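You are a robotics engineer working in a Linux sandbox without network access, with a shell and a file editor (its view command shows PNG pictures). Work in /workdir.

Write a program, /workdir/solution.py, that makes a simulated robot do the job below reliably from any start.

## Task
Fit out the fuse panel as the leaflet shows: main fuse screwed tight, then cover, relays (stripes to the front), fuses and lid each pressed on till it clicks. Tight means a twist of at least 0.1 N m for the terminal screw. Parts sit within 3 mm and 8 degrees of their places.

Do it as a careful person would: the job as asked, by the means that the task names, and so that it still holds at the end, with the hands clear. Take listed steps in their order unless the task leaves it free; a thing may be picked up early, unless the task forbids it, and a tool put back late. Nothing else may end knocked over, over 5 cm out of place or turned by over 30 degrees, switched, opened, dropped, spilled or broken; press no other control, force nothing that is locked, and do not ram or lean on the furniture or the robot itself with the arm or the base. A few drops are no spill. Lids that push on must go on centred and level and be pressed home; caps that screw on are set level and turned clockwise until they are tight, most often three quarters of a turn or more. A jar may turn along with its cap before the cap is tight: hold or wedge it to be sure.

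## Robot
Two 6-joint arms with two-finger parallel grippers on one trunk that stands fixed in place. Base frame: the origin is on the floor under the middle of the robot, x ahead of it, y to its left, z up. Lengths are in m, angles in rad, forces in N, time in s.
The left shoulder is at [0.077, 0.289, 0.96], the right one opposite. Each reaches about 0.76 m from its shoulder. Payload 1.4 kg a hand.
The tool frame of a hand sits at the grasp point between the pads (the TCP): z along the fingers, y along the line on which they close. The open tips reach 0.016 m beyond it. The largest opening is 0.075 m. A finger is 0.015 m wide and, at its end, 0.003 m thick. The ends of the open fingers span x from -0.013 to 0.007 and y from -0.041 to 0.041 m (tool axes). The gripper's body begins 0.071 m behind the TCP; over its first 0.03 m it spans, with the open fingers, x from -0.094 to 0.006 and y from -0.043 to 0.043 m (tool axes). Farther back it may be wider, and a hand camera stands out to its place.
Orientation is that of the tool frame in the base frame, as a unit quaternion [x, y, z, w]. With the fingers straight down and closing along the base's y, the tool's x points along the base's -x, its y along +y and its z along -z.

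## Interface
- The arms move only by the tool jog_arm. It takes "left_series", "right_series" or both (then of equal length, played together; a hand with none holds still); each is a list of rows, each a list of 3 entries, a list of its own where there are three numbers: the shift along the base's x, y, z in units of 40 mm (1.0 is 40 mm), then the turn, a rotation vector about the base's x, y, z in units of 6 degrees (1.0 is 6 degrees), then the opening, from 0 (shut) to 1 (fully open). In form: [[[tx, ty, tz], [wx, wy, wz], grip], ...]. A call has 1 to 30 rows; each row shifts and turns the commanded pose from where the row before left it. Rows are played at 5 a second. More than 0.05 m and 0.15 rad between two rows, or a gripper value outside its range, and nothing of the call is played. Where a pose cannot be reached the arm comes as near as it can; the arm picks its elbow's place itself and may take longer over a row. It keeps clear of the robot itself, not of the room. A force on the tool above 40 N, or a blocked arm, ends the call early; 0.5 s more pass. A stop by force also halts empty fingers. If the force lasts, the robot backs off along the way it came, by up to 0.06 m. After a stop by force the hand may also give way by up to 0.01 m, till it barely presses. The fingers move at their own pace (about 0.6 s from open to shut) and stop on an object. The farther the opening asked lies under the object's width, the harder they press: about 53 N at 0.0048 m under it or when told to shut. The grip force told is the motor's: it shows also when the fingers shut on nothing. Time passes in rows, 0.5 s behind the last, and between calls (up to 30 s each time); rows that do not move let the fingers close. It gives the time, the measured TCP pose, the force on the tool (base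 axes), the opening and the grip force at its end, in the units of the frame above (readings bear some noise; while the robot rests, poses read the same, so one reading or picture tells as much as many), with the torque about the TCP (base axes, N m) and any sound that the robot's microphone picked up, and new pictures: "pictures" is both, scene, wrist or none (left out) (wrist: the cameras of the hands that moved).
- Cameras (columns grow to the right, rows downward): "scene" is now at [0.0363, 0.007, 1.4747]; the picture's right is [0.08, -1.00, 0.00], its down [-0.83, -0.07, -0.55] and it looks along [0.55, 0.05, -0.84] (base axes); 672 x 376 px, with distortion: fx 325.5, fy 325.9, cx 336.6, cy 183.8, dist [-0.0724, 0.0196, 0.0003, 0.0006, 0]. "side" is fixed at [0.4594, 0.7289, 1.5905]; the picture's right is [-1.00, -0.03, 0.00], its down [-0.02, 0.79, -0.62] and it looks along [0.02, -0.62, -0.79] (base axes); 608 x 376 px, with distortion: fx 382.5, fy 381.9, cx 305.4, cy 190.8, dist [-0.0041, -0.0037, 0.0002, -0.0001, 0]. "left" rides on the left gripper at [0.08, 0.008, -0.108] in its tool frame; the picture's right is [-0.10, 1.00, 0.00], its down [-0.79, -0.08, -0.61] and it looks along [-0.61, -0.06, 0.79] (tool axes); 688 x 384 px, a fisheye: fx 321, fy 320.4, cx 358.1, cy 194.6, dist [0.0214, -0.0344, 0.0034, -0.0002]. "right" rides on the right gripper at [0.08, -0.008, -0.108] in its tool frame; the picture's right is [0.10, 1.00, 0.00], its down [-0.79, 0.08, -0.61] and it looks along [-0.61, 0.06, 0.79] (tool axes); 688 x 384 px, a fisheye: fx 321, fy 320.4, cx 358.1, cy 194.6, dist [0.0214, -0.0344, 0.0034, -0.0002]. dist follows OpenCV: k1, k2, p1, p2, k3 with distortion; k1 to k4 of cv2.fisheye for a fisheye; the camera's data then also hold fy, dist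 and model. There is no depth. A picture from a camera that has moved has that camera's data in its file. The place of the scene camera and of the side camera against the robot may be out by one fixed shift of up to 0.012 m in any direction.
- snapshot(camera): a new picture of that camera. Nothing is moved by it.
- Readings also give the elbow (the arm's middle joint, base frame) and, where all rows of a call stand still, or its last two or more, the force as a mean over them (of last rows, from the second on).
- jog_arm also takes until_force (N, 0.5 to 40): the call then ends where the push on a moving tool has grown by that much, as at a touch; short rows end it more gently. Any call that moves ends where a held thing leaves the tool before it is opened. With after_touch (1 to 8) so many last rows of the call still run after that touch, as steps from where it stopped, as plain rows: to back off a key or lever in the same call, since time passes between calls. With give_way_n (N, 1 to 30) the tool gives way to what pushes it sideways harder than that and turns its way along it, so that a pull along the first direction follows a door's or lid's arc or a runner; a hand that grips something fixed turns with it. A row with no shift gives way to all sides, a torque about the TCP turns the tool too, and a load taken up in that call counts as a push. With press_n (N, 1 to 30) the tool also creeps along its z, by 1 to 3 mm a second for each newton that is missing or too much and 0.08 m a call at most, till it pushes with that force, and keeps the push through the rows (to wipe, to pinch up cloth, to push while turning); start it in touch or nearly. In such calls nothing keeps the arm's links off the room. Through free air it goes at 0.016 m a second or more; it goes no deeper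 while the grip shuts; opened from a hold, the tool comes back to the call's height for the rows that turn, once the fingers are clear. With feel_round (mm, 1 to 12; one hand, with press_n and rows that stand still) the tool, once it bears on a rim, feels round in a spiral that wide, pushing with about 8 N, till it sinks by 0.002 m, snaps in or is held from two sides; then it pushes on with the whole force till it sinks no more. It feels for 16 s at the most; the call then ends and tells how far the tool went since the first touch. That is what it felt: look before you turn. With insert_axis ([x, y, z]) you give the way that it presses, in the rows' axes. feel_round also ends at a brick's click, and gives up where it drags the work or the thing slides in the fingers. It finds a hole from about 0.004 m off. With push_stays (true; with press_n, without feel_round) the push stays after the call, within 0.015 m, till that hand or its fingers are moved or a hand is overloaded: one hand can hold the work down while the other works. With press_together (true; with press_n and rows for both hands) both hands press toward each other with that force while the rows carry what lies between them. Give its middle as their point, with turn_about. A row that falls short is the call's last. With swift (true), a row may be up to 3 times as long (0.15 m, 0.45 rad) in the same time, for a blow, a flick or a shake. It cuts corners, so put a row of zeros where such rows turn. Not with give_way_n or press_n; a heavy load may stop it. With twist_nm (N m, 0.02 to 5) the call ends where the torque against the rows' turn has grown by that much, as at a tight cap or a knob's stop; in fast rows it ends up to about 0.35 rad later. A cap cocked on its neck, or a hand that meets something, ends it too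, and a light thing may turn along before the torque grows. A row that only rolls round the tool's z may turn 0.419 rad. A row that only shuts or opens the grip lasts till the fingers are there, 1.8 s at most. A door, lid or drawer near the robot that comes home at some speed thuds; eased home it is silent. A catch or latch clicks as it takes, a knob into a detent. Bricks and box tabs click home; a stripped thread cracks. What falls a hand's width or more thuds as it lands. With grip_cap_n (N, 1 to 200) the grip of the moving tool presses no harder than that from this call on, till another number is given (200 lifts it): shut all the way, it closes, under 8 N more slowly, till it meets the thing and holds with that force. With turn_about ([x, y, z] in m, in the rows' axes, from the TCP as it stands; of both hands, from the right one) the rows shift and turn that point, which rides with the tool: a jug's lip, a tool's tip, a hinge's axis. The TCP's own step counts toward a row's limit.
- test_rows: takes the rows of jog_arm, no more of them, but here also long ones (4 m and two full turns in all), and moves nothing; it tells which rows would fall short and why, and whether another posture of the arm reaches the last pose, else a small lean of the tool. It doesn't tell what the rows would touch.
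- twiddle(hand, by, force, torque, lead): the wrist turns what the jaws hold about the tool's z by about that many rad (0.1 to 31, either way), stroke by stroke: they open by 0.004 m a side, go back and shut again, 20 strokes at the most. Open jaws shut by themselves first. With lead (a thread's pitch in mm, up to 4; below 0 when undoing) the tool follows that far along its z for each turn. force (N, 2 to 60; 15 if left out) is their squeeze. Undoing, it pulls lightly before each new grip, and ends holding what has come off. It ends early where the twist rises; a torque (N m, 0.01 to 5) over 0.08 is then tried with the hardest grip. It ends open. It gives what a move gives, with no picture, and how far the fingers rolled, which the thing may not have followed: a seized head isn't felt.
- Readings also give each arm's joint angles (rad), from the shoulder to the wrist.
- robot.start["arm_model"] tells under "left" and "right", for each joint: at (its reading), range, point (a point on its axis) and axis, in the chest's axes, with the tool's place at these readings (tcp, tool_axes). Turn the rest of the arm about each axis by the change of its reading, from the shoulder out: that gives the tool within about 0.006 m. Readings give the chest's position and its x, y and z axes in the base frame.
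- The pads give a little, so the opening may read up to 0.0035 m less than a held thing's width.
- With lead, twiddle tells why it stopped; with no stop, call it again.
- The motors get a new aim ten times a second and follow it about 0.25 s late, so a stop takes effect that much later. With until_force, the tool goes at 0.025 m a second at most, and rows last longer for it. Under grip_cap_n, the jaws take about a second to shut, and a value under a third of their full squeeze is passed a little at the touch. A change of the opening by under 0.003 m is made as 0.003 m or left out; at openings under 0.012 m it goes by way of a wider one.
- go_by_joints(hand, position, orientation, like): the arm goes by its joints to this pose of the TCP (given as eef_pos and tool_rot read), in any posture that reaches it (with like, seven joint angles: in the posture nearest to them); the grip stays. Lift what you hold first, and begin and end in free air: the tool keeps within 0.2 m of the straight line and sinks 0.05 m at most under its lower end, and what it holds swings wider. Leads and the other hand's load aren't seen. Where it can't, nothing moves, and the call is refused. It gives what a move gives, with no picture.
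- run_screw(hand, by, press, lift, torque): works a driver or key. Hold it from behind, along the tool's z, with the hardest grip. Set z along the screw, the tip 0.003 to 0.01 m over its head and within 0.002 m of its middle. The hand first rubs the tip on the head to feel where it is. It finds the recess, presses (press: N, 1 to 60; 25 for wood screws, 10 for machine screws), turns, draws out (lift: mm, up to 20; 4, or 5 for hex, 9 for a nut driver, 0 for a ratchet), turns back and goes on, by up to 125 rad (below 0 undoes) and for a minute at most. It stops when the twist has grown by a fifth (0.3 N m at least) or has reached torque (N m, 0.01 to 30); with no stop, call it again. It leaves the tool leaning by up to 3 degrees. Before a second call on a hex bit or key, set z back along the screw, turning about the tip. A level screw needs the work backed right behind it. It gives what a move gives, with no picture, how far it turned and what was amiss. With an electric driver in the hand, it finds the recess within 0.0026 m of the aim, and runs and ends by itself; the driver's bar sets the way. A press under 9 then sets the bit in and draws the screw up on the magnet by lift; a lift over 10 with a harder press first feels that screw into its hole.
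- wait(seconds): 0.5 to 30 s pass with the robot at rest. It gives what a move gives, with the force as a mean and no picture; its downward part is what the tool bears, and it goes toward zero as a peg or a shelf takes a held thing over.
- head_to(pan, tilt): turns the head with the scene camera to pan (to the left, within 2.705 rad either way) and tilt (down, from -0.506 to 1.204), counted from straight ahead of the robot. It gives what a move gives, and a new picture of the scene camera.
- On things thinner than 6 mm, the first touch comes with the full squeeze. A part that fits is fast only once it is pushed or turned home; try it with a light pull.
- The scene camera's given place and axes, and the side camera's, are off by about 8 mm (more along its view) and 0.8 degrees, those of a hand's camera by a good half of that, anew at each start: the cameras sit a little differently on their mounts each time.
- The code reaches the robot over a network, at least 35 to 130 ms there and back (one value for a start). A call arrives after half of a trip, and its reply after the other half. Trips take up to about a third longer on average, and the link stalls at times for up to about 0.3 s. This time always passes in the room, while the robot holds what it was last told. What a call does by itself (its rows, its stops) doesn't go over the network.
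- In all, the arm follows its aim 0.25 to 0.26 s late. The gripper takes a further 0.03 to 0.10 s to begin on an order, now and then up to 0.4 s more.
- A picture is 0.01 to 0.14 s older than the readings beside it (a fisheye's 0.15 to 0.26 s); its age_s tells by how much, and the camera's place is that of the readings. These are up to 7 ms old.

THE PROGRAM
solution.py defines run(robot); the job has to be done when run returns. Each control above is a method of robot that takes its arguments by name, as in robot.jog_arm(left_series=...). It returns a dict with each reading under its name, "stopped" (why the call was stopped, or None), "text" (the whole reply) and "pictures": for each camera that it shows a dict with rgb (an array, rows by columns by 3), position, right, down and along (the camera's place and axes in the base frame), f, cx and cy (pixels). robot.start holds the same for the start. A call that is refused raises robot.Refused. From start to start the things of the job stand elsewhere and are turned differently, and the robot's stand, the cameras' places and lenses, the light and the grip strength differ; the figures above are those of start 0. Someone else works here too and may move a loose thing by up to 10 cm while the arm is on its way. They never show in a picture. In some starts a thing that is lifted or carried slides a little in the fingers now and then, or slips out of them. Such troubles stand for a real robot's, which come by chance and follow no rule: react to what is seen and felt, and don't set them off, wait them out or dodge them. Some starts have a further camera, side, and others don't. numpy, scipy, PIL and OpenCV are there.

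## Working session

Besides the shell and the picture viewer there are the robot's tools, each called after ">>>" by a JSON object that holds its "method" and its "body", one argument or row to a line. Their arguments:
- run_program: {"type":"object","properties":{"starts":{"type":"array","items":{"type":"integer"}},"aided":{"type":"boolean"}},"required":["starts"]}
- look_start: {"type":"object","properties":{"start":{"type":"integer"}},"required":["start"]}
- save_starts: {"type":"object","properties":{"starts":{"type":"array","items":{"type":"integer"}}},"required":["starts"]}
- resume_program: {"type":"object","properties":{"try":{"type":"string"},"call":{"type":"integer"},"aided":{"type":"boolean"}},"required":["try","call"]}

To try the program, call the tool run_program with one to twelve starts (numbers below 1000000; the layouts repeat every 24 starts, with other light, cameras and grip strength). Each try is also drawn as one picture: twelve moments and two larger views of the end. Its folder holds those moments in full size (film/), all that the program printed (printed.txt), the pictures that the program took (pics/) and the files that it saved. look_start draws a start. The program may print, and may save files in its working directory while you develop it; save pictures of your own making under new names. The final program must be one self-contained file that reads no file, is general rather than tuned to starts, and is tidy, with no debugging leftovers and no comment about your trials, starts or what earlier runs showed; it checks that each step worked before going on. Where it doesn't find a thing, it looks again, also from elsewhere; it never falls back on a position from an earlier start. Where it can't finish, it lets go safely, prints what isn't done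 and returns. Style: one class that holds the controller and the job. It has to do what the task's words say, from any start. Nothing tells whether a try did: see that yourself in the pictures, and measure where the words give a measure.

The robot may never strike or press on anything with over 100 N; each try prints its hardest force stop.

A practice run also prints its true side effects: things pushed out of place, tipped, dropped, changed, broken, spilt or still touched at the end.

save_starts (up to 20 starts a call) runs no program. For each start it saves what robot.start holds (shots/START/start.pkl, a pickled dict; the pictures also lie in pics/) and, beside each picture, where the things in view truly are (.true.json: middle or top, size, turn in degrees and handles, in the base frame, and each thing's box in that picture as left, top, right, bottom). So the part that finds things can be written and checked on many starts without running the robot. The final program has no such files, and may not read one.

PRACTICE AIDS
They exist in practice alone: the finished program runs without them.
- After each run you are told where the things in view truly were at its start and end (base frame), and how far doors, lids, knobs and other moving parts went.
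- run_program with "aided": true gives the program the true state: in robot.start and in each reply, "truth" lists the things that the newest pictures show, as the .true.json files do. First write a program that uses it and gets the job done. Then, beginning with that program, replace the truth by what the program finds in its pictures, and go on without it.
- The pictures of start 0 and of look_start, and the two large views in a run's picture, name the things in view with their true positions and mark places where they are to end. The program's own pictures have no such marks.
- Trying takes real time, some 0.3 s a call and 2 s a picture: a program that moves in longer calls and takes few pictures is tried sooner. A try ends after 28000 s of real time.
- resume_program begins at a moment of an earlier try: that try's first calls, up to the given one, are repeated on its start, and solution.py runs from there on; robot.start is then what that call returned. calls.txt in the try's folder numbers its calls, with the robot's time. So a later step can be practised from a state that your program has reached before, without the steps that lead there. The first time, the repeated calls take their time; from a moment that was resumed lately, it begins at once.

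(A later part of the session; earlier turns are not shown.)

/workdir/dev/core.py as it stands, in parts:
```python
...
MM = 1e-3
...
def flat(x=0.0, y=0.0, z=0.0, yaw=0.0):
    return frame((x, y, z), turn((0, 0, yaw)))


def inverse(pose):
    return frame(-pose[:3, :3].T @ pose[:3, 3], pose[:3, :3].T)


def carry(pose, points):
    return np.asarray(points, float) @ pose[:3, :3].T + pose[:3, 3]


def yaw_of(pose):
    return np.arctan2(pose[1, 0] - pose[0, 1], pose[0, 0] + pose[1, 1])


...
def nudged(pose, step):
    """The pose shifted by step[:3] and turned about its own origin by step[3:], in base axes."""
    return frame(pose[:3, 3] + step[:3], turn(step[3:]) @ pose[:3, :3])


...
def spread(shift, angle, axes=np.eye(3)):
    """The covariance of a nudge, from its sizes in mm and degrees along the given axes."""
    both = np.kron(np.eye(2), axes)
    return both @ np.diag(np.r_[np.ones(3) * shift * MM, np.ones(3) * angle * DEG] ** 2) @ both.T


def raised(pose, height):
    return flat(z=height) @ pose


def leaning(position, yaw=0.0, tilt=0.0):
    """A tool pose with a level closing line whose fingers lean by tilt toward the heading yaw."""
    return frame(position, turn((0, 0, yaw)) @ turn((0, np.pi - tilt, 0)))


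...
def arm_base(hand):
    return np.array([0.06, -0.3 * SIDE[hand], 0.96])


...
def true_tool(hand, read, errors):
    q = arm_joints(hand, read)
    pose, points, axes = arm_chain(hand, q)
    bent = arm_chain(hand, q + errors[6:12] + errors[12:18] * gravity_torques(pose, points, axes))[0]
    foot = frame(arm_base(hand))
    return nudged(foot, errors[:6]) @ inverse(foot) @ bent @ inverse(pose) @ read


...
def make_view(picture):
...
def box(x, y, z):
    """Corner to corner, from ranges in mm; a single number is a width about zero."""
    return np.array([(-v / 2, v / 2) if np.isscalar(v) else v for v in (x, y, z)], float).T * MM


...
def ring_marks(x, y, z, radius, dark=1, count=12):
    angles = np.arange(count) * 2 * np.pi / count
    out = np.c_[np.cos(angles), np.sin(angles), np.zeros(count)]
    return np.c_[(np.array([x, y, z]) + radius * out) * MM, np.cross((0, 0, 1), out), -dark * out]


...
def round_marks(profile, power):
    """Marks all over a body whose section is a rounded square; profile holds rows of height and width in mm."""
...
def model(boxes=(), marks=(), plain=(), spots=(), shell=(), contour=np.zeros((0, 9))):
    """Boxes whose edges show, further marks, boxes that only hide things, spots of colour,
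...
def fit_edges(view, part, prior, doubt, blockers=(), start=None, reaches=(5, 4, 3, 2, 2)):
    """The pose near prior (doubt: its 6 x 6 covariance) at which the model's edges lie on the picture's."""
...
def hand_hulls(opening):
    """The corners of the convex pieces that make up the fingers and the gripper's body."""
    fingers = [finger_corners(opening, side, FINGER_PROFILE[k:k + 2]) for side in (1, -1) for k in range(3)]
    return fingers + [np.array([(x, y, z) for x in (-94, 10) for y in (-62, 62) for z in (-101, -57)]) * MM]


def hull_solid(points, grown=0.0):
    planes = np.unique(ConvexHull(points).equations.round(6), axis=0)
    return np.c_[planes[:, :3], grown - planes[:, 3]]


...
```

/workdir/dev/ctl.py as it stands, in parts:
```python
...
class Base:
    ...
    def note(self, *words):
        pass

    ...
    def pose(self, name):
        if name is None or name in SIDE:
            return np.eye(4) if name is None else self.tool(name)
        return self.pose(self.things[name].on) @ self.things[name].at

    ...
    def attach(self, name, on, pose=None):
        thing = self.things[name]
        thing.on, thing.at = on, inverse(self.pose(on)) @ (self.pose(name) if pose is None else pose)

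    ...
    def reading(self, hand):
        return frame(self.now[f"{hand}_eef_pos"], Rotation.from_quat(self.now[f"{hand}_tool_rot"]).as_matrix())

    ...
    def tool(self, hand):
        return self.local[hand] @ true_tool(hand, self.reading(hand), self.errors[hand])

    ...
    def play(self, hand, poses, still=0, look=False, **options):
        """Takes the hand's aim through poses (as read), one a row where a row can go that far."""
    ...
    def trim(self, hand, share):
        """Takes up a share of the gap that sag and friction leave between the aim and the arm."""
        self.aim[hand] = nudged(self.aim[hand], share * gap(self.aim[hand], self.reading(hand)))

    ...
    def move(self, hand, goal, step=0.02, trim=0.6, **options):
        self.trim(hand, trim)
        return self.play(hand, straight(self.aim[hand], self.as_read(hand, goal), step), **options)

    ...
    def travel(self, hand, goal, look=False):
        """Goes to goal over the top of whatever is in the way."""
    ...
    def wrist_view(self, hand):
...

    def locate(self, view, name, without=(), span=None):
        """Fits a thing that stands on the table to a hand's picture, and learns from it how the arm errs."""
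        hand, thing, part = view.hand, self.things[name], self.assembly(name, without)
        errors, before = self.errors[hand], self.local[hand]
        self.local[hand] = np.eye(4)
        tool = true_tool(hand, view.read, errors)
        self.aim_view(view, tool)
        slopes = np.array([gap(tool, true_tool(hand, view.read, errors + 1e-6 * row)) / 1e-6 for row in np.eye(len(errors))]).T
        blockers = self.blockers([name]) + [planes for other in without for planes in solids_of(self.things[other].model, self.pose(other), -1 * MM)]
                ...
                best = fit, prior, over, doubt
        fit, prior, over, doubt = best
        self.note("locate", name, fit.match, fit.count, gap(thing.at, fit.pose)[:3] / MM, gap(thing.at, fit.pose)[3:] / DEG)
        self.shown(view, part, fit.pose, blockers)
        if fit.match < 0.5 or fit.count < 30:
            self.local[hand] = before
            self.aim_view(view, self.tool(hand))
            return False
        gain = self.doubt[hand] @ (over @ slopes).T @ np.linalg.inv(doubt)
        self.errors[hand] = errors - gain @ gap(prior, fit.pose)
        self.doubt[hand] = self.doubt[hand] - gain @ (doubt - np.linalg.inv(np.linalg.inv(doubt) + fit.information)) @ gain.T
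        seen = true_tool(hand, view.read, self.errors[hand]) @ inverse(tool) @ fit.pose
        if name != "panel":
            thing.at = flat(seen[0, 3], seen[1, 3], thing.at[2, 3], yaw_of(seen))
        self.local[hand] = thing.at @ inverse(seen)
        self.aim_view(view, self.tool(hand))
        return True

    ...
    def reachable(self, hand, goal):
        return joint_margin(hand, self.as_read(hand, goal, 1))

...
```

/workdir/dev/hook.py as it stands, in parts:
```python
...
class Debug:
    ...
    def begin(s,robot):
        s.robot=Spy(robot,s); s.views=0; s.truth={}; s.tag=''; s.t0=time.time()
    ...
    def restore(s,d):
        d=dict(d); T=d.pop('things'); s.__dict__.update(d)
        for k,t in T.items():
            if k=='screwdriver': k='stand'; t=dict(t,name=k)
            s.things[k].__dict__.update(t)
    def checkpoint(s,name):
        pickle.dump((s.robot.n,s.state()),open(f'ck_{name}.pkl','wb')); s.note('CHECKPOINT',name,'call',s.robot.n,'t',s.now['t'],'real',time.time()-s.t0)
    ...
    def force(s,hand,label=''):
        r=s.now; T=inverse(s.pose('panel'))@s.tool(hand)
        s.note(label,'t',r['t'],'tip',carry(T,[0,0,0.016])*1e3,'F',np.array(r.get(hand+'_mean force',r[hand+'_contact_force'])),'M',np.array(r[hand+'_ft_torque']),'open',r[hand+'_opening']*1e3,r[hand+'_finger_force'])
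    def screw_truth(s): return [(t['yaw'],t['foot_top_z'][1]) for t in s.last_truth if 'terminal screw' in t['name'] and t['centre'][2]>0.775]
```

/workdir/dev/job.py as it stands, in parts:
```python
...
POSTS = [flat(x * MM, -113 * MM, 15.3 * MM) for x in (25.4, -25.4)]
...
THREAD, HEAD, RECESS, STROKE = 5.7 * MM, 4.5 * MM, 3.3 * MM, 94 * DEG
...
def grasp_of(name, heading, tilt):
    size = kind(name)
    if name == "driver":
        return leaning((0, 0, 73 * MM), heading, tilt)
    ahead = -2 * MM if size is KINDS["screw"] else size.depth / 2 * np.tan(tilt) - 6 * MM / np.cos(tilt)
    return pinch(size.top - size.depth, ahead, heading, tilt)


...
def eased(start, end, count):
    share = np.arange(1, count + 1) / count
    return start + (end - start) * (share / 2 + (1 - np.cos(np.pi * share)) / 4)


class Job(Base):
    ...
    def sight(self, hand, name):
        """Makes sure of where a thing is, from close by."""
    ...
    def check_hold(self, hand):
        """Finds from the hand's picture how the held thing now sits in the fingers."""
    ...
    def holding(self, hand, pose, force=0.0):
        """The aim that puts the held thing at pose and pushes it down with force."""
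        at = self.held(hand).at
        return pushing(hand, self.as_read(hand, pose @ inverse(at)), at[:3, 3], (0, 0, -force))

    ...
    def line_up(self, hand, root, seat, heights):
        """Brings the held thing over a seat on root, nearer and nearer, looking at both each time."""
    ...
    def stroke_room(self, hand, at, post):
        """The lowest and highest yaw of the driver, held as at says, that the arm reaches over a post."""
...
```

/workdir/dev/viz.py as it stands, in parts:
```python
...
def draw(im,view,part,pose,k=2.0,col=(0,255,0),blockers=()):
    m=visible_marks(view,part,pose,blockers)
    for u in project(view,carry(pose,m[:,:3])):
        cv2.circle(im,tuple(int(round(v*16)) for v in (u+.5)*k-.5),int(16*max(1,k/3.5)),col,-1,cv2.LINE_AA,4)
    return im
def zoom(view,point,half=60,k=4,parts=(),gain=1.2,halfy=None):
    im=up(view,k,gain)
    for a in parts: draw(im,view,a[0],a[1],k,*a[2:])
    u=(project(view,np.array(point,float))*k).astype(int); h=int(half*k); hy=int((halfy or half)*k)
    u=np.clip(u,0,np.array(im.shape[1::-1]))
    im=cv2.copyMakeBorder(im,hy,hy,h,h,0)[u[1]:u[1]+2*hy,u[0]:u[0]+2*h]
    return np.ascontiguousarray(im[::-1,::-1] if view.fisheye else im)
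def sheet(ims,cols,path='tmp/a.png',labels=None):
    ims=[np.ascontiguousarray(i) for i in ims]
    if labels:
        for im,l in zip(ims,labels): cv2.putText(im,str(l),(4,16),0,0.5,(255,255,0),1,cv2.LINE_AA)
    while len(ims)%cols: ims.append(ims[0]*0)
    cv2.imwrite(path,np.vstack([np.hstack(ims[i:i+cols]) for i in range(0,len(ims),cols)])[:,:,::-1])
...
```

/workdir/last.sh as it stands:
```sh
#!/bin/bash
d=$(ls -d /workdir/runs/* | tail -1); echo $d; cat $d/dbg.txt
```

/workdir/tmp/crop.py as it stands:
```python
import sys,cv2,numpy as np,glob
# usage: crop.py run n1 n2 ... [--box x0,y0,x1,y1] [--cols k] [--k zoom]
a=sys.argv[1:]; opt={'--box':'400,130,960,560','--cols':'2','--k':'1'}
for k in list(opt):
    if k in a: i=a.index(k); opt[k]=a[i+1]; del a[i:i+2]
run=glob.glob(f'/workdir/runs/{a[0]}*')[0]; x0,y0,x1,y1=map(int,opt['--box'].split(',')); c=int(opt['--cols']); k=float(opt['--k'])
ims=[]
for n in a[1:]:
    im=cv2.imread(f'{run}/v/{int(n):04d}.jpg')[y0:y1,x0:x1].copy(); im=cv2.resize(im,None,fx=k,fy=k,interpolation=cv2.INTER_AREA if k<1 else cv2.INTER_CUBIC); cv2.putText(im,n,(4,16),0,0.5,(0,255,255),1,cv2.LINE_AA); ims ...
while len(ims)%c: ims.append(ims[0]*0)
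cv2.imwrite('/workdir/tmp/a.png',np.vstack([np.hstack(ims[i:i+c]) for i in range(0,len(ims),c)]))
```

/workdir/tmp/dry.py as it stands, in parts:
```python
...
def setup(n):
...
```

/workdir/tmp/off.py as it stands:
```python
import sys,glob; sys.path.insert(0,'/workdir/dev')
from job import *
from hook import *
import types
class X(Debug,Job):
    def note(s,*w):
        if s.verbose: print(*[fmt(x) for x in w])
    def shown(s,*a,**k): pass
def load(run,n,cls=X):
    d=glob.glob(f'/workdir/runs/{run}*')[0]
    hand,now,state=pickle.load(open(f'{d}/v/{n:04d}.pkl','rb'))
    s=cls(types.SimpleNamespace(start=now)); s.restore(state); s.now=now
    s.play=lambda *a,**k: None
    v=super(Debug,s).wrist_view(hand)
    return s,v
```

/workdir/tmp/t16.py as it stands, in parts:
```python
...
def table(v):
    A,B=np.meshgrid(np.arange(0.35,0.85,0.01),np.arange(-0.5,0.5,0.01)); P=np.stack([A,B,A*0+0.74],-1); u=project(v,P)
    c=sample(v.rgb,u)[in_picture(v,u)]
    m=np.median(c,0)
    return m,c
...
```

```bash
cd /workdir && ./last.sh
```

```text
/workdir/runs/029_start16
[46] ===== 4 tightening 93.60 cpu 0.33
[46] CHECKPOINT s4 call 46 t 93.60 real 0.0012
[46] travel room 29.62 lift 0.0750
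[47] locate stand 0.65 88 [-13.34  10.16   1.10] [-0.00 -0.18 -1.80]
[47] fit driver 0.54 43 [ 0.16 -0.30 -0.37] [ 0.72 -1.15 11.90]
[47] fit driver 0.43 34 [-0.38 -0.69 -0.71] [ 0.66 -0.39  8.09]
[47] fit driver 0.40 33 [-0.28 -0.31  0.15] [ 0.87 -0.33 -9.40]
[47] pick driver right tilt 40.00 heading -85.87 margin 0.63
[47] travel room 26.55 lift 0.0300
[48] locate stand 0.79 44 [ 1.76 -0.06  0.05] [ 0.00 -0.03 -0.57]
[49] locate stand 0.77 102 [-0.45  0.85  0.47] [-0.05  0.08 -0.16]
[50] hold driver [-0.04  0.14  0.66] [-0.12 -0.09 -0.14]
[51] shut t 110.40 tip [ -67.42 -417.53   36.26] F [0.26 0.27 1.32] M [0.01 0.00 0.02] open 33.40 53.00
[52] strokes 144.00 from 74.05
[52] travel room 22.76 lift 0.0300
[53] locate panel 0.70 218 [-2.80  2.63  1.06] [0.31 0.25 0.21]
[53] fit driver 0.62 95 [-3.14 -1.05 -0.92] [-0.62  2.48  0.03]
[53] off seat [ 0.89  0.76 14.33] [-0.70  1.88 -0.55] F [-1.10 -0.40 -0.70] 119.90
[54] locate panel 0.74 246 [-1.50  2.12  0.33] [0.05 0.09 0.17]
[54] fit driver 0.69 102 [ 0.16 -0.09  0.01] [-0.22 -0.15  0.01]
[54] off seat [ 1.78 -0.24  4.42] [-0.19 -0.13 -0.04] F [2.30 0.00 0.00] 121.20
[56] off seat [-2.30  0.14  0.23] [ 0.01  0.58 -0.12] F [-0.20 -1.10  9.60] 127.20
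[56] stroke 1 0.23 [(-98.0, 0.796), (146.0, 0.795)]
[57] off seat [ 0.33  0.10 -1.43] [ 0.13  0.44 -0.34] F [-0.40 -1.80  7.40] 131.80
[57] stroke 2 -1.43 [(-98.0, 0.796), (127.0, 0.795)]
[58] off seat [ 0.13 -0.08 -2.41] [-0.02  0.24 -0.36] F [-2.80 -1.10  6.20] 136.60
[58] stroke 3 -2.41 [(-98.0, 0.796), (68.0, 0.795)]
[59] locate panel 0.67 316 [-1.17  0.92 -0.93] [0.02 0.18 0.05]
[59] fit driver 0.69 100 [ 1.26  0.07 -0.18] [ 0.01 -0.98 -0.00]
[59] off seat [ 0.51  0.07 -1.23] [-0.05 -0.74 -0.33] F [-3.30 -1.40  6.10] 141.40
[59] stroke 4 -1.23 [(-98.0, 0.796), (-22.0, 0.795)]
[60] off seat [-0.31 -2.56  1.03] [-0.60  0.61 -0.56] F [-0.60 -1.90 12.60] 146.30
[60] stroke 5 1.03 [(-98.0, 0.796), (-113.0, 0.794)]
[61] off seat [ 2.70 -2.29 -4.57] [-0.70 -0.43 -0.34] F [-2.00 -0.80  4.30] 150.90
[61] stroke 6 -4.57 [(-98.0, 0.796), (156.0, 0.794)]
[62] off seat [-0.72 -0.66 -1.52] [-0.24  0.43 -0.36] F [-0.30 -1.90  9.30] 155.60
[62] stroke 7 -1.52 [(-98.0, 0.796), (156.0, 0.794)]
[63] locate panel 0.72 338 [-0.13  0.33 -0.51] [-0.03 -0.02 -0.09]
[63] fit driver 0.66 97 [4.86 0.23 0.88] [ 0.20 -3.77 -0.05]
[63] off seat [ 6.16 -2.60 -3.50] [-0.63 -3.94 -0.34] F [1.10 0.20 5.90] 160.40
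[63] stroke 8 -3.50 [(-98.0, 0.796), (75.0, 0.794)]
[64] off seat [-2.54 -0.82  0.56] [-0.44  0.64 -0.50] F [-1.80 -1.10  9.50] 166.00
[64] stroke 9 0.56 [(-98.0, 0.796), (73.0, 0.794)]
[65] off seat [ 0.02 -2.21 -5.03] [-0.62  0.06 -0.31] F [-0.70 -1.90  3.10] 170.70
[65] stroke 10 -5.03 [(-98.0, 0.796), (37.0, 0.794)]
[66] off seat [ 0.04 -1.87 -4.81] [-0.71  0.04 -0.11] F [-0.30 -1.70  5.60] 175.30
[66] stroke 11 -4.81 [(-98.0, 0.796), (35.0, 0.794)]
[67] locate panel 0.68 307 [-0.35  0.24 -1.01] [-0.16  0.00 -0.05]
[67] fit driver 0.66 100 [8.26 0.22 0.32] [ 0.28 -6.42 -0.02]
[67] off seat [ 7.65 -1.12 -3.68] [-0.13 -6.28 -0.36] F [0.20 0.30 6.90] 180.10
[67] stroke 12 -3.68 [(-98.0, 0.796), (33.0, 0.794)]
[68] off seat [ 1.13 -2.55 -5.16] [-0.55 -0.38 -0.29] F [-0.40 -0.50  4.30] 185.40
[68] stroke 13 -5.16 [(-98.0, 0.796), (32.0, 0.794)]
[69] off seat [ 0.86 -1.61 -5.02] [-0.60 -0.28 -0.19] F [-2.60 -1.50  3.70] 190.00
[69] stroke 14 -5.02 [(-98.0, 0.796), (29.0, 0.794)]
[70] off seat [-0.53 -1.74 -4.52] [-0.74 -0.11 -0.40] F [-2.70 -0.80  3.70] 194.60
[70] stroke 15 -4.52 [(-98.0, 0.796), (27.0, 0.794)]
[71] locate panel 0.59 253 [-0.03  0.25 -1.19] [-0.20 -0.08 -0.06]
[71] fit driver 0.62 97 [6.99 0.11 0.59] [ 0.13 -5.42 -0.06]
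[71] off seat [ 6.52 -2.12 -3.54] [-0.52 -5.51 -0.03] F [-1.10  0.10  2.60] 199.40
[71] stroke 16 -3.54 [(-98.0, 0.796), (26.0, 0.794)]
[72] off seat [-5.43  1.03 -0.23] [-0.13  0.91  0.19] F [-1.30  0.60  4.70] 205.10
[72] stroke 17 -0.23 [(-98.0, 0.796), (24.0, 0.794)]
[73] off seat [-1.93 -0.72 -0.78] [-0.56  0.28 -0.30] F [-0.60 -1.30  7.00] 209.70
[73] stroke 18 -0.78 [(-98.0, 0.796), (-18.0, 0.794)]
[74] off seat [-1.22 -0.17 -3.67] [-0.44 -0.07 -0.17] F [-1.30 -1.50  4.70] 214.30
[74] stroke 19 -3.67 [(-98.0, 0.796), (-107.0, 0.793)]
[75] locate panel 0.57 237 [ 0.21  0.06 -1.45] [-0.23 -0.04 -0.13]
[75] fit driver 0.66 104 [7.05 0.03 0.67] [ 0.08 -5.46 -0.02]
[75] off seat [ 5.99 -0.09 -2.24] [-0.18 -5.49 -0.57] F [-1.10  0.40  3.40] 219.10
[75] stroke 20 -2.24 [(-98.0, 0.796), (-109.0, 0.793)]
[76] off seat [-1.09 -1.53 -3.36] [-0.92 -0.13 -0.36] F [-2.90  0.00  2.40] 224.40
[76] stroke 21 -3.36 [(-98.0, 0.796), (-109.0, 0.793)]
[77] off seat [-1.84 -0.92 -3.19] [-0.78 -0.04 -0.26] F [-3.70 -1.30  6.10] 229.00
[77] stroke 22 -3.19 [(-98.0, 0.796), (-110.0, 0.793)]
[78] off seat [-2.68 -0.37 -2.93] [-0.24  0.07 -0.10] F [-2.20 -0.10  1.50] 233.70
[78] stroke 23 -2.93 [(-98.0, 0.796), (-111.0, 0.793)]
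[79] locate panel 0.47 184 [-0.23  1.21 -1.59] [ 0.01  0.09 -0.00]
[79] fit driver 0.62 93 [ 6.12 -0.11  0.62] [-0.06 -4.76 -0.05]
[79] off seat [ 3.09 -0.34 -2.35] [-0.71 -4.46 -0.27] F [-2.80  0.00  4.80] 238.50
[79] stroke 24 -2.35 [(-98.0, 0.796), (-112.0, 0.793)]
[80] off seat [-3.05 -0.01 -3.31] [-0.72  0.05 -0.02] F [-2.80 -1.30  4.70] 243.70
[80] stroke 25 -3.31 [(-98.0, 0.796), (-111.0, 0.793)]
[81] off seat [-2.50  0.65 -2.86] [-0.26 -0.17 -0.12] F [-0.90 -0.30  2.80] 248.40
[81] stroke 26 -2.86 [(-98.0, 0.796), (-112.0, 0.793)]
[82] off seat [-3.14  0.09 -2.86] [-0.53  0.16 -0.15] F [-1.00 -1.70  5.00] 253.00
[82] stroke 27 -2.86 [(-98.0, 0.796), (-114.0, 0.793)]
[83] locate panel 0.35 129 [ 0.71  0.42 -1.69] [-0.13 -0.07 -0.15]
[83] fit driver 0.57 85 [ 4.72 -0.14  0.31] [-0.06 -3.66 -0.01]
[83] off seat [ 2.21  1.93 -2.37] [-0.22 -3.87 -0.39] F [-1.60 -0.70  3.20] 257.80
[83] stroke 28 -2.37 [(-98.0, 0.796), (-114.0, 0.793)]
[84] off seat [-2.54 -0.12 -2.91] [-0.98  0.15 -0.09] F [-2.20 -1.50  5.10] 262.90
[84] stroke 29 -2.91 [(-98.0, 0.796), (-115.0, 0.793)]
[85] off seat [-2.90 -0.34 -3.11] [-0.69  0.32  0.10] F [-1.80 -1.40  5.30] 267.60
[85] stroke 30 -3.11 [(-98.0, 0.796), (-120.0, 0.793)]
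[86] off seat [-3.84  0.13 -3.14] [-0.46  0.08 -0.05] F [-1.90 -0.60  5.60] 272.30
[86] stroke 31 -3.14 [(-98.0, 0.796), (-121.0, 0.793)]
[87] locate panel 0.33 102 [ 0.71  0.08 -1.11] [-0.06  0.03 -0.05]
[87] fit driver 0.54 79 [2.50 0.03 0.24] [ 0.04 -1.92 -0.01]
[87] off seat [-0.82  1.17 -2.31] [-0.29 -1.94 -0.04] F [-1.10 -0.30  1.80] 277.10
[87] stroke 32 -2.31 [(-98.0, 0.796), (-121.0, 0.793)]
[88] off seat [-3.46 -0.58 -2.73] [-0.54  0.18  0.11] F [-1.60 -2.80  6.20] 282.00
[88] stroke 33 -2.73 [(-98.0, 0.796), (-121.0, 0.793)]
[89] off seat [-2.81  0.06 -2.36] [-0.43 -0.15 -0.35] F [-2.30  0.90  2.50] 286.60
[89] stroke 34 -2.36 [(-98.0, 0.796), (-121.0, 0.793)]
[90] off seat [-3.75 -0.04 -2.50] [-0.54  0.29  0.00] F [-1.50 -1.40  3.30] 291.20
[90] stroke 35 -2.50 [(-98.0, 0.796), (-121.0, 0.793)]
[91] locate panel 0.35 104 [ 0.60  0.02 -1.33] [-0.13  0.05 -0.05]
[91] fit driver 0.44 63 [ 0.90  0.02 -0.06] [ 0.05 -0.70 -0.02]
[91] off seat [-3.07 -0.05 -2.55] [-0.52 -0.59 -0.09] F [-1.50 -1.70  5.10] 296.00
[91] stroke 36 -2.55 [(-98.0, 0.796), (-121.0, 0.793)]
[92] off seat [-3.55 -1.80 -3.10] [-0.93  0.11  0.07] F [-2.10 -0.70  4.00] 300.90
[92] stroke 37 -3.10 [(-98.0, 0.796), (-122.0, 0.793)]
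[93] off seat [-3.90  0.18 -2.67] [-0.57  0.05  0.12] F [-2.50 -1.00  3.60] 305.50
[93] stroke 38 -2.67 [(-98.0, 0.796), (-123.0, 0.793)]
[94] off seat [-4.07 -1.19 -2.76] [-0.65  0.22  0.07] F [-1.50 -2.90  5.80] 310.10
[94] stroke 39 -2.76 [(-98.0, 0.796), (-123.0, 0.793)]
[95] locate panel 0.35 95 [ 0.39  0.20 -1.11] [-0.12  0.07 -0.01]
[95] fit driver 0.48 67 [ 1.56  0.10 -0.23] [ 0.06 -1.23 -0.03]
[95] off seat [-3.51  0.02 -2.40] [-0.57 -0.95  0.23] F [-0.90 -1.80  5.40] 314.90
[95] stroke 40 -2.40 [(-98.0, 0.796), (-124.0, 0.793)]
[96] off seat [-4.48 -0.50 -2.61] [-0.91  0.33  0.20] F [-3.30 -1.10  3.60] 320.10
[96] stroke 41 -2.61 [(-98.0, 0.796), (-124.0, 0.793)]
[97] off seat [-3.74  0.93 -2.26] [-0.26  0.35  0.11] F [-1.60 -0.40  4.00] 324.80
[97] stroke 42 -2.26 [(-98.0, 0.796), (-124.0, 0.793)]
[98] off seat [-4.55 -0.69 -2.69] [-0.94  0.15  0.12] F [-3.30 -2.50  5.50] 329.40
[98] stroke 43 -2.69 [(-98.0, 0.796), (-124.0, 0.793)]
[99] locate panel 0.31 80 [ 0.22  0.31 -1.61] [-0.02  0.08  0.02]
[99] fit driver 0.45 62 [ 1.26  0.29 -0.13] [ 0.06 -1.03 -0.01]
[99] off seat [-3.69  0.79 -2.71] [-0.27 -0.73  0.27] F [ 0.20 -1.30  3.70] 334.20
[99] stroke 44 -2.71 [(-98.0, 0.796), (-124.0, 0.793)]
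[100] off seat [-4.52 -0.27 -2.71] [-1.02  0.25  0.04] F [-3.10 -2.00  5.00] 339.00
[100] stroke 45 -2.71 [(-98.0, 0.796), (-125.0, 0.793)]
[101] off seat [-4.47 -0.78 -2.72] [-0.72  0.42  0.22] F [-0.90 -2.30  4.70] 343.60
[101] stroke 46 -2.72 [(-98.0, 0.796), (-125.0, 0.793)]
[102] off seat [-4.88  0.22 -2.69] [-0.82  0.41  0.09] F [-1.10 -3.20  4.70] 348.20
[102] stroke 47 -2.69 [(-98.0, 0.796), (-125.0, 0.793)]
[103] locate panel 0.26 59 [ 0.80 -0.18 -0.70] [-0.35 -0.07 -0.01]
[103] fit driver 0.43 60 [ 1.36  0.26 -0.26] [ 0.09 -1.08 -0.03]
[103] off seat [-2.42  1.13 -3.01] [-0.69 -1.02  0.18] F [-1.60  0.30  4.20] 353.10
[103] stroke 48 -3.01 [(-98.0, 0.796), (-125.0, 0.793)]
[104] off seat [-3.75  0.42 -2.77] [-0.42  0.40  0.17] F [-1.60 -1.10  3.30] 357.90
[104] stroke 49 -2.77 [(-98.0, 0.796), (-126.0, 0.793)]
[104] Traceback (most recent call last):
  File "solution.py", line 16, in run
    f()
    ~^^
  File "/workdir/dev/job.py", line 434, in use_driver
    self.tighten(hand, f"screw {k}", post)
    ~~~~~~~~~~~~^^^^^^^^^^^^^^^^^^^^^^^^^^
  File "/workdir/dev/job.py", line 412, in tighten
    raise Trouble(f"the {name} does not get tight")
ctl.Trouble: the screw 0 does not get tight
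```

```bash
cd /workdir/tmp && cat > t1.py <<'EOF'
from off import *
ims=[];L=[]
for n in (53,54,59,63,67,75):
    s,v=load('029',n); s.verbose=False
    s.locate(v,'panel'); s.check_hold.__func__
    s.wrist_view=lambda h:v
    s.check_hold('right')
    p=carry(s.pose('panel')@POSTS[0],(0,0,0.012))
    ims.append(zoom(v,p,40,7,gain=1.3,halfy=36)); L.append(n)
sheet(ims,3,'a.png',L)
EOF
python t1.py; cd ..; python tmp/crop.py 029 54 --box 0,0,1376,768 --cols 1; cp tmp/a.png tmp/b.png; cd tmp; python t1.py
```

```text
(no output)
```

View /workdir/tmp/a.png

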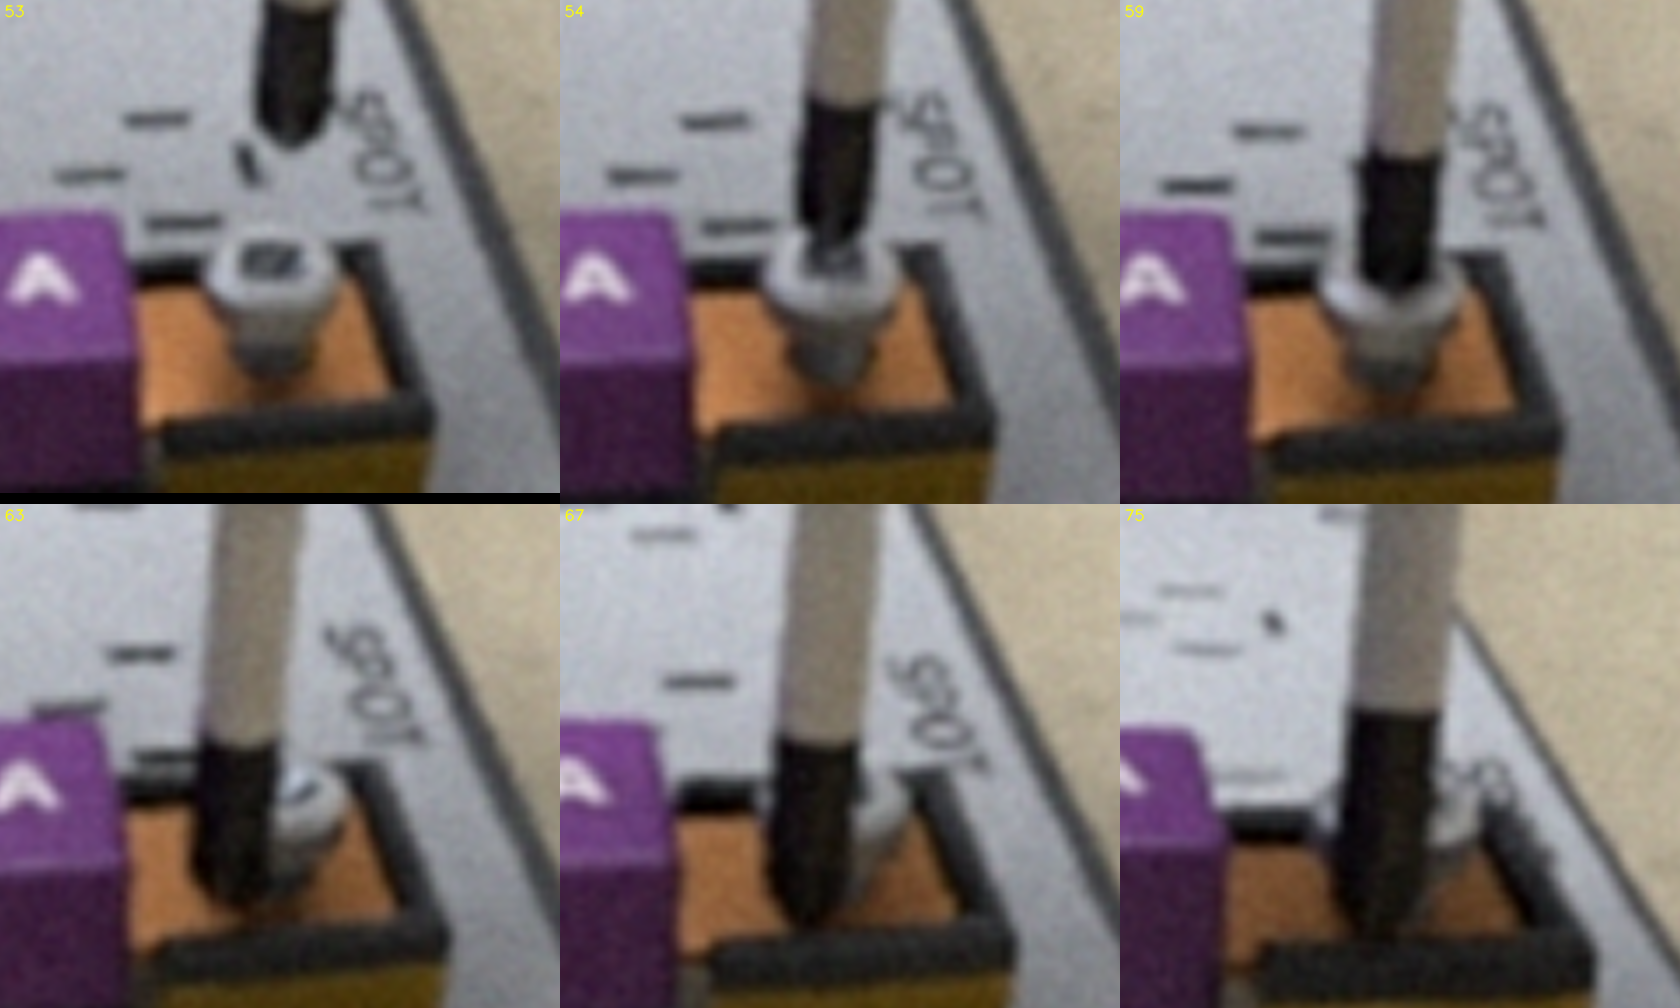

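View /workdir/tmp/b.png

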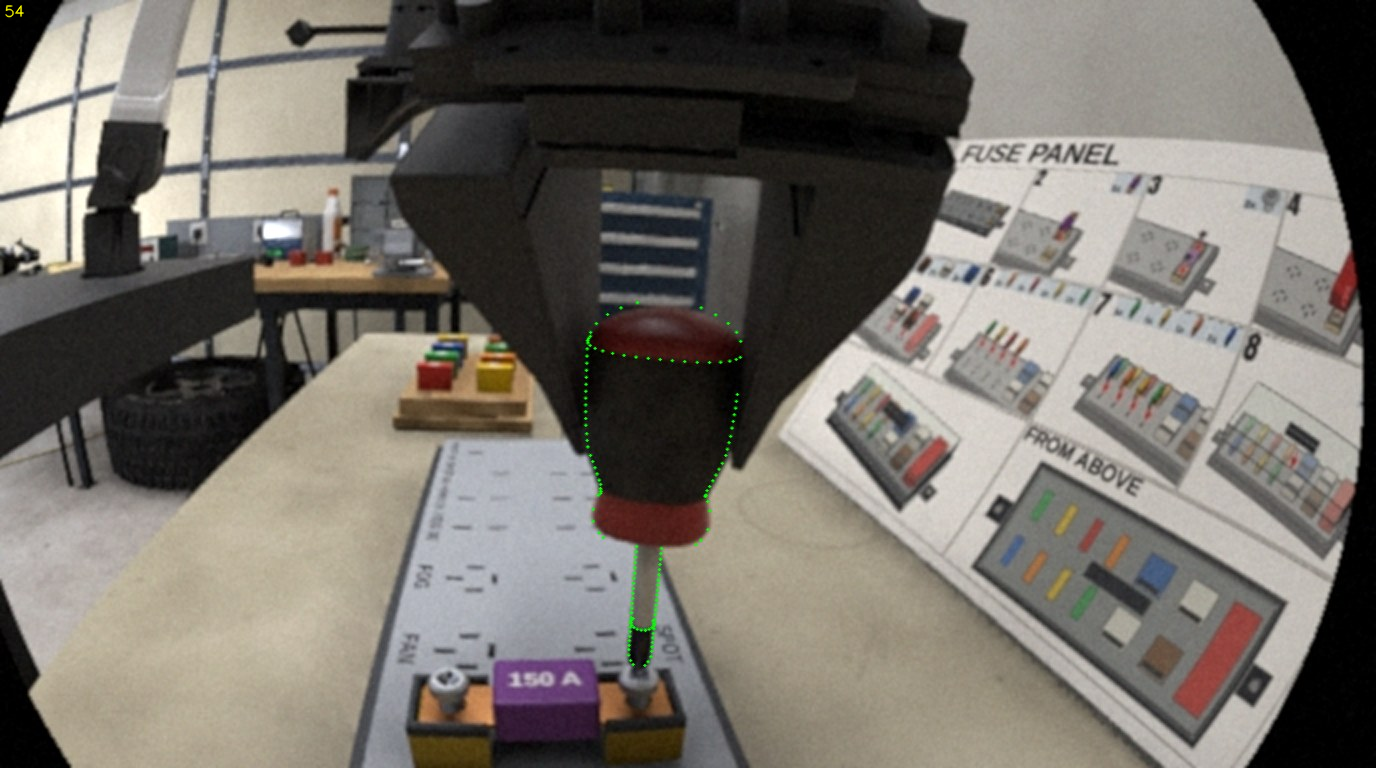

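```bash
cd /workdir/tmp && ls ../runs/026_start16/v ../runs/023_start16/v ../runs/025_start16/v ../runs/022_start16/v | grep pkl | tr '\n' ' ' ; cat > t1.py <<'EOF'
from off import *
ims=[];L=[]
def sm(prof): return model(plain=[box(6.5,6.5,(0,3.5))],contour=np.vstack(round_marks(prof,2))[:,:9])
M=model(marks=[ring_marks(0,0,0,5,0,24),ring_marks(0,0,4.5,3,0,16)])
for run,n,k,rise in (('029',53,0,5.5),('029',53,1,5.7),('026',42,0,5.5),('026',41,0,5.5),('027',None,0,0),('025',-1,0,0),('025',-1,0,0)):
    if n is None: continue
    if n==-1: n=int(sorted(glob.glob('../runs/025*/v/*.pkl'))[-1][-8:-4]) if len(ims)==4 else int(sorted(glob.glob('../runs/025*/v/*.pkl'))[0][-8:-4])
    s,v=load(run,n); s.verbose=False
    s.locate(v,'panel')
    P=s.pose('panel')@raised(POSTS[k],rise*MM)
    ims.append(zoom(v,P[:3,3],20,12,[(M,P)],gain=1.3)); L.append((run,n))
sheet(ims,3,'a.png',L)
EOF
sed -i 's/int(16\*max(1,k\/3.5))/int(16*min(1.5,max(1,k\/3.5)))/' ../dev/viz.py; python t1.py
```

```text
0125.pkl 0127.pkl 0138.pkl 0146.pkl 0155.pkl 0158.pkl 0168.pkl 0186.pkl 0171.pkl 0193.pkl 0003.pkl 0004.pkl 0005.pkl 0006.pkl 0007.pkl 0008.pkl 0009.pkl 0010.pkl 0011.pkl 0012.pkl 0013.pkl 0014.pkl 0018.pkl 0019.pkl 0025.pkl 0026.pkl 0030.pkl 0031.pkl 0036.pkl 0037.pkl 0041.pkl 0042.pkl 
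```

View /workdir/tmp/a.png

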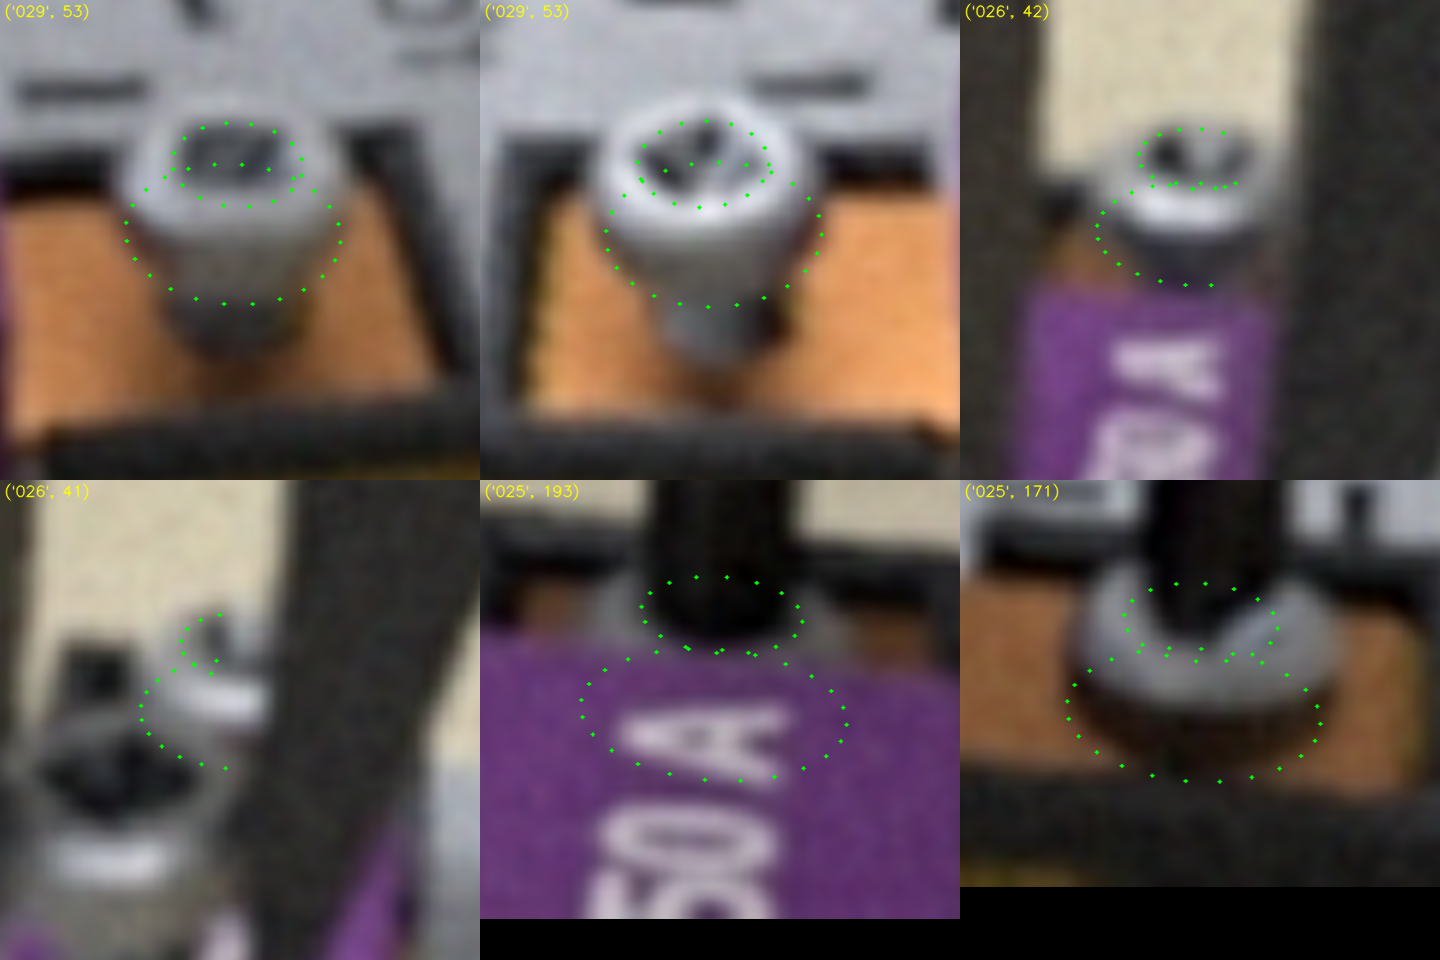

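```bash
cd /workdir/tmp && cat > t2.py <<'EOF'
from dry import *
for n in range(24):
    s,miss=setup(n); P=s.pose('panel'); out=[]
    s.attach('main fuse','panel',P@flat(0,-0.113,0.0143))
    for post in POSTS:
        o=[]
        for tilt in range(25,80,5):
            at=inverse(grasp_of('driver',0,tilt*DEG))
            o.append(f'{np.ptp(s.stroke_room("right",at,post))/DEG:3.0f}')
        out.append(' '.join(o))
    st=s.pose('stand')
    need=[min([t for t in range(10,80,5) if s.reachable('right',raised(flat(*st[:3,3])@flat(z=0.0065)@grasp_of('driver',np.arctan2(st[1,3]+0.3,st[0,3]-0.06)+h*DEG,t*DEG),0.04))>0.05]+[99]) for h in (0,45)]
    print(f'{n:2d}',P[:2,3],f'{yaw_of(P)/DEG:3.0f}',f"r {np.linalg.norm((P@POSTS[0])[:2,3]-arm_base('right')[:2]):.3f}",out[0],'|',out[1],need)
EOF
python t2.py
```

```text
 0 [0.59 0.07]   0 r 0.607   0   0  48  80  96 104 112 120 120 128   0 |  64  96 112 128 128 136 136 136 144 144   0 [30, 35]
 1 [ 0.63 -0.00]   0 r 0.624   0   0   0  48  80  88 104 112 112 120 128 |   0  72  96 112 120 128 128 136 136 136  68 [10, 10]
 2 [0.51 0.01]   0 r 0.514 144 144 144 144 144 144 144 144 144 144 144 | 144 144 144 144 144 144 144 144 144 144  80 [10, 10]
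 3 [0.51 0.01]   0 r 0.519 144 144 144 144 144 144 144 144 144 144   0 | 144 144 144 144 144 144 144 144 144 144   0 [10, 10]
 4 [0.56 0.05]   0 r 0.579   0  64  96 112 120 120 128 128 136 136   0 | 128 136 144 144 144 144 144 144 144 144  72 [10, 10]
 5 [ 0.56 -0.04]   0 r 0.546 104 120 128 136 144 144 144 144 144 144  92 | 144 144 144 144 144 144 144 144 144 144  84 [10, 10]
 6 [0.51 0.01]   0 r 0.517 144 144 144 144 144 144 144 144 144 144   0 | 144 144 144 144 144 144 144 144 144 144  72 [10, 10]
 7 [ 0.56 -0.04]   2 r 0.553  88 112 120 128 136 136 144 144 144 144   0 | 144 144 144 144 144 144 144 144 144 144  72 [10, 10]
 8 [0.47 0.01]   0 r 0.481 144 144 144 144 144 144 144 144 144 144   0 | 144 144 144 144 144 144 144 144 144 144   0 [10, 10]
 9 [0.56 0.10]   0 r 0.595   0   8  72  88 104 112 120 128 128 128 136 |  96 112 128 136 136 144 144 144 144 144  84 [10, 10]
10 [0.53 0.07]   0 r 0.553  88 112 128 128 136 136 144 144 144 144  80 | 144 144 144 144 144 144 144 144 144 144  72 [10, 10]
11 [0.51 0.01]   0 r 0.515 144 144 144 144 144 144 144 144 144 144   0 | 144 144 144 144 144 144 144 144 144 144   0 [10, 10]
12 [0.56 0.06]   0 r 0.585   0  48  88 104 112 120 128 128 128 136  68 | 120 128 136 144 144 144 144 144 144 144  76 [10, 10]
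13 [ 0.57 -0.04]   0 r 0.553  88 112 128 128 136 136 144 144 144 144   0 | 144 144 144 144 144 144 144 144 144 144   0 [20, 25]
14 [0.58 0.08]   0 r 0.604   0   0  56  80  96 104 112 120 128 128   0 |  72 104 120 128 136 136 136 144 144 144   0 [10, 10]
15 [0.58 0.05]  -2 r 0.592   0  24  72  96 104 112 120 128 128 128  68 | 104 120 128 136 144 144 144 144 144 144  72 [10, 10]
16 [0.44 0.02]   0 r 0.460 144 144 144 144 144 144 144 144 144 144  72 | 144 144 144 144 144 144 144 144 144 144  72 [10, 10]
17 [ 0.52 -0.01]   0 r 0.514 144 144 144 144 144 144 144 144 144 144   0 | 144 144 144 144 144 144 144 144 144 144   0 [10, 10]
18 [0.53 0.02]   0 r 0.537 120 136 144 144 144 144 144 144 144 144   0 | 144 144 144 144 144 144 144 144 144 144  80 [40, 55]
19 [0.62 0.05]   0 r 0.638   0   0   0   8  56  80  88 104 104 112 120 |   0  32  80  96 104 112 120 128 128 136 136 [10, 10]
20 [ 0.51 -0.01]   0 r 0.511 144 144 144 144 144 144 144 144 144 144   0 | 144 144 144 144 144 144 144 144 144 144  80 [10, 10]
21 [ 0.47 -0.02]   0 r 0.462 144 144 144 144 144 144 144 144 144 144 144 | 144 144 144 144 144 144 144 144 144 144  80 [10, 10]
22 [0.50 0.02]   0 r 0.508 144 144 144 144 144 144 144 144 144 144   0 | 144 144 144 144 144 144 144 144 144 144   0 [10, 10]
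23 [0.53 0.00]   0 r 0.526 144 144 144 144 144 144 144 144 144 144  80 | 144 144 144 144 144 144 144 144 144 144   0 [10, 10]
```

```bash
cd /workdir && python - <<'EOF'
p='dev/ctl.py'; s=open(p).read()
s=s.replace('def locate(self, view, name, without=(), span=None):','def locate(self, view, name, without=(), span=None, learn=True):')
s=s.replace('''        gain = self.doubt[hand] @ (over @ slopes).T @ np.linalg.inv(doubt)
''','''        gain = learn * self.doubt[hand] @ (over @ slopes).T @ np.linalg.inv(doubt)
''')
open(p,'w').write(s)
EOF
cat > solution.py <<'EOF'
import sys; sys.path.insert(0,'/workdir/dev')
from job import *
from hook import *
class X(Debug,Job):
    def referee(s):
        r=s.robot.snapshot(camera='left'); pic=r['pictures']['left']
        v=make_view(pic); v.pose=s.ref; v.n=s.robot.n; v.hand='left'
        P=s.pose('driver'); 
        f=fit_edges(v,s.things['driver'].model,P,spread(3,1.0),blockers=[hull_solid(carry(s.tool('right'),h),2*MM) for h in hand_hulls(0.033)])
        pickle.dump((pic,s.ref,P,s.pose('panel')),open(f'v/ref{v.n:04d}.pkl','wb'))
        d=(f.pose[:3,3]-P[:3,3])/MM; ray=P[:3,3]-s.ref[:3,3]; ray/=np.linalg.norm(ray)
        r1=P[:3,3]-(s.tool('right')@s.mount['right'])[:3,3]; r1/=np.linalg.norm(r1)
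        perp=lambda x:x-ray*(x@ray)
        s.note('   referee',f.match,'perp',perp(d),'along right ray',perp(d)@perp(r1)/(perp(r1)@perp(r1)))
def run(robot):
    s=X(robot); s.begin(robot)
    hand,now,state=pickle.load(open('/workdir/runs/029_start16/v/0053.pkl','rb')); s.restore(state); s.robot.n=53
    try:
        h='right'; post=POSTS[0]; rise=5.5*MM
        s.sight(h,'panel'); s.check_hold(h)
        s.travel('left',s.pose('panel')@leaning((0.0,0.06,0.09),-70*DEG,20*DEG),look=True)
        v=s.wrist_view('left'); s.locate(v,'panel',span=0.05)
        s.move('left',s.pose('panel')@leaning((0.0,0.04,0.05),-70*DEG,25*DEG),look=True)
        v=s.wrist_view('left'); s.locate(v,'panel'); s.ref=v.pose.copy()
        low,high=s.stroke_room(h,s.things['driver'].at,post); last=(low+high-STROKE)/2; first=last+STROKE
        s.first,s.last=first,last
        s.line_up(h,'panel',raised(post,rise+HEAD)@flat(yaw=first),(0.008,))
        s.trim(h,1); s.local[h]=np.eye(4)
        s.checkpoint('over')
        def spot(yaw,z): return s.pose('panel')@raised(post,rise+HEAD+z*MM)@flat(yaw=yaw)
        def tip(yaw,z,stray,f=0): return s.holding(h,nudged(spot(yaw,z),-stray),f)
        def stray(label,want):
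            s.locate(s.wrist_view(h),'panel',learn=False); s.check_hold(h)
            truly=s.pose('driver'); s.referee(); s.local[h]=np.eye(4)
            g=gap(true_tool(h,s.aim[h],s.errors[h])@s.things['driver'].at,truly)
            q=gap(true_tool(h,s.reading(h),s.errors[h])@s.things['driver'].at,truly)
            o=gap(np.eye(4),inverse(want)@truly)
            s.note(label,'stray',g[:3]/MM,g[3:]/DEG,'of which unread',q[:3]/MM,'off',o[:3]/MM,o[3:]/DEG,'tilt',np.arccos(-s.things['driver'].at[2,2])/DEG,s.screw_truth())
            return g
        Z=np.zeros(6); table=[]; y0=first
        nodes=(first-12*DEG,first-53*DEG,last)
        for y in nodes:
            s.play(h,[tip(a,5,table[-1] if table else Z) for a in np.linspace(y0,y,int((y0-y)/0.14)+2)[1:]],look=True); y0=y
            table.append(stray('node',spot(y,5)))
        fit=np.polyfit(nodes,table,2); along=lambda y: np.array([y*y,y,1])@fit
        land=along(first)
        for k in range(2):
            s.play(h,[tip(y,4.5,along(y)) for y in eased(y0,first,7)][:-1 if k==0 else 0]+[tip(first,z,land) for z in (4.5,3,1.5)],look=True,swift=True); y0=first
            land=stray('hover',spot(first,1.5))
        for k in range(7):
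            rows=[tip(first,-1,land),tip(first,-2.2,land,2)]
            for i,y in enumerate(eased(first,last,9)):
                w=min((i+1)/2,1); rows.append(tip(y,-2.5,w*along(y)+(1-w)*land,2.5))
            if k in (2,5):
                s.play(h,rows[:2],look=True); stray(' down',spot(first,0)); s.force(h); s.play(h,rows[2:],look=True,swift=True); stray(' turned',spot(last,0)); s.force(h); rows=[]
            rows+=[tip(y,4.5,along(y)) for y in (last,*eased(last,first,7)[:-1])]+[tip(first,z,land) for z in (4.5,3,1.5)]
            s.play(h,rows,look=True,swift=True,twist_nm=0.13); rise-=0.25*MM
            land=stray(f'stroke {k}',spot(first,1.5))
    except Exception: s.note(traceback.format_exc())
EOF
```

```text
(no output)
```

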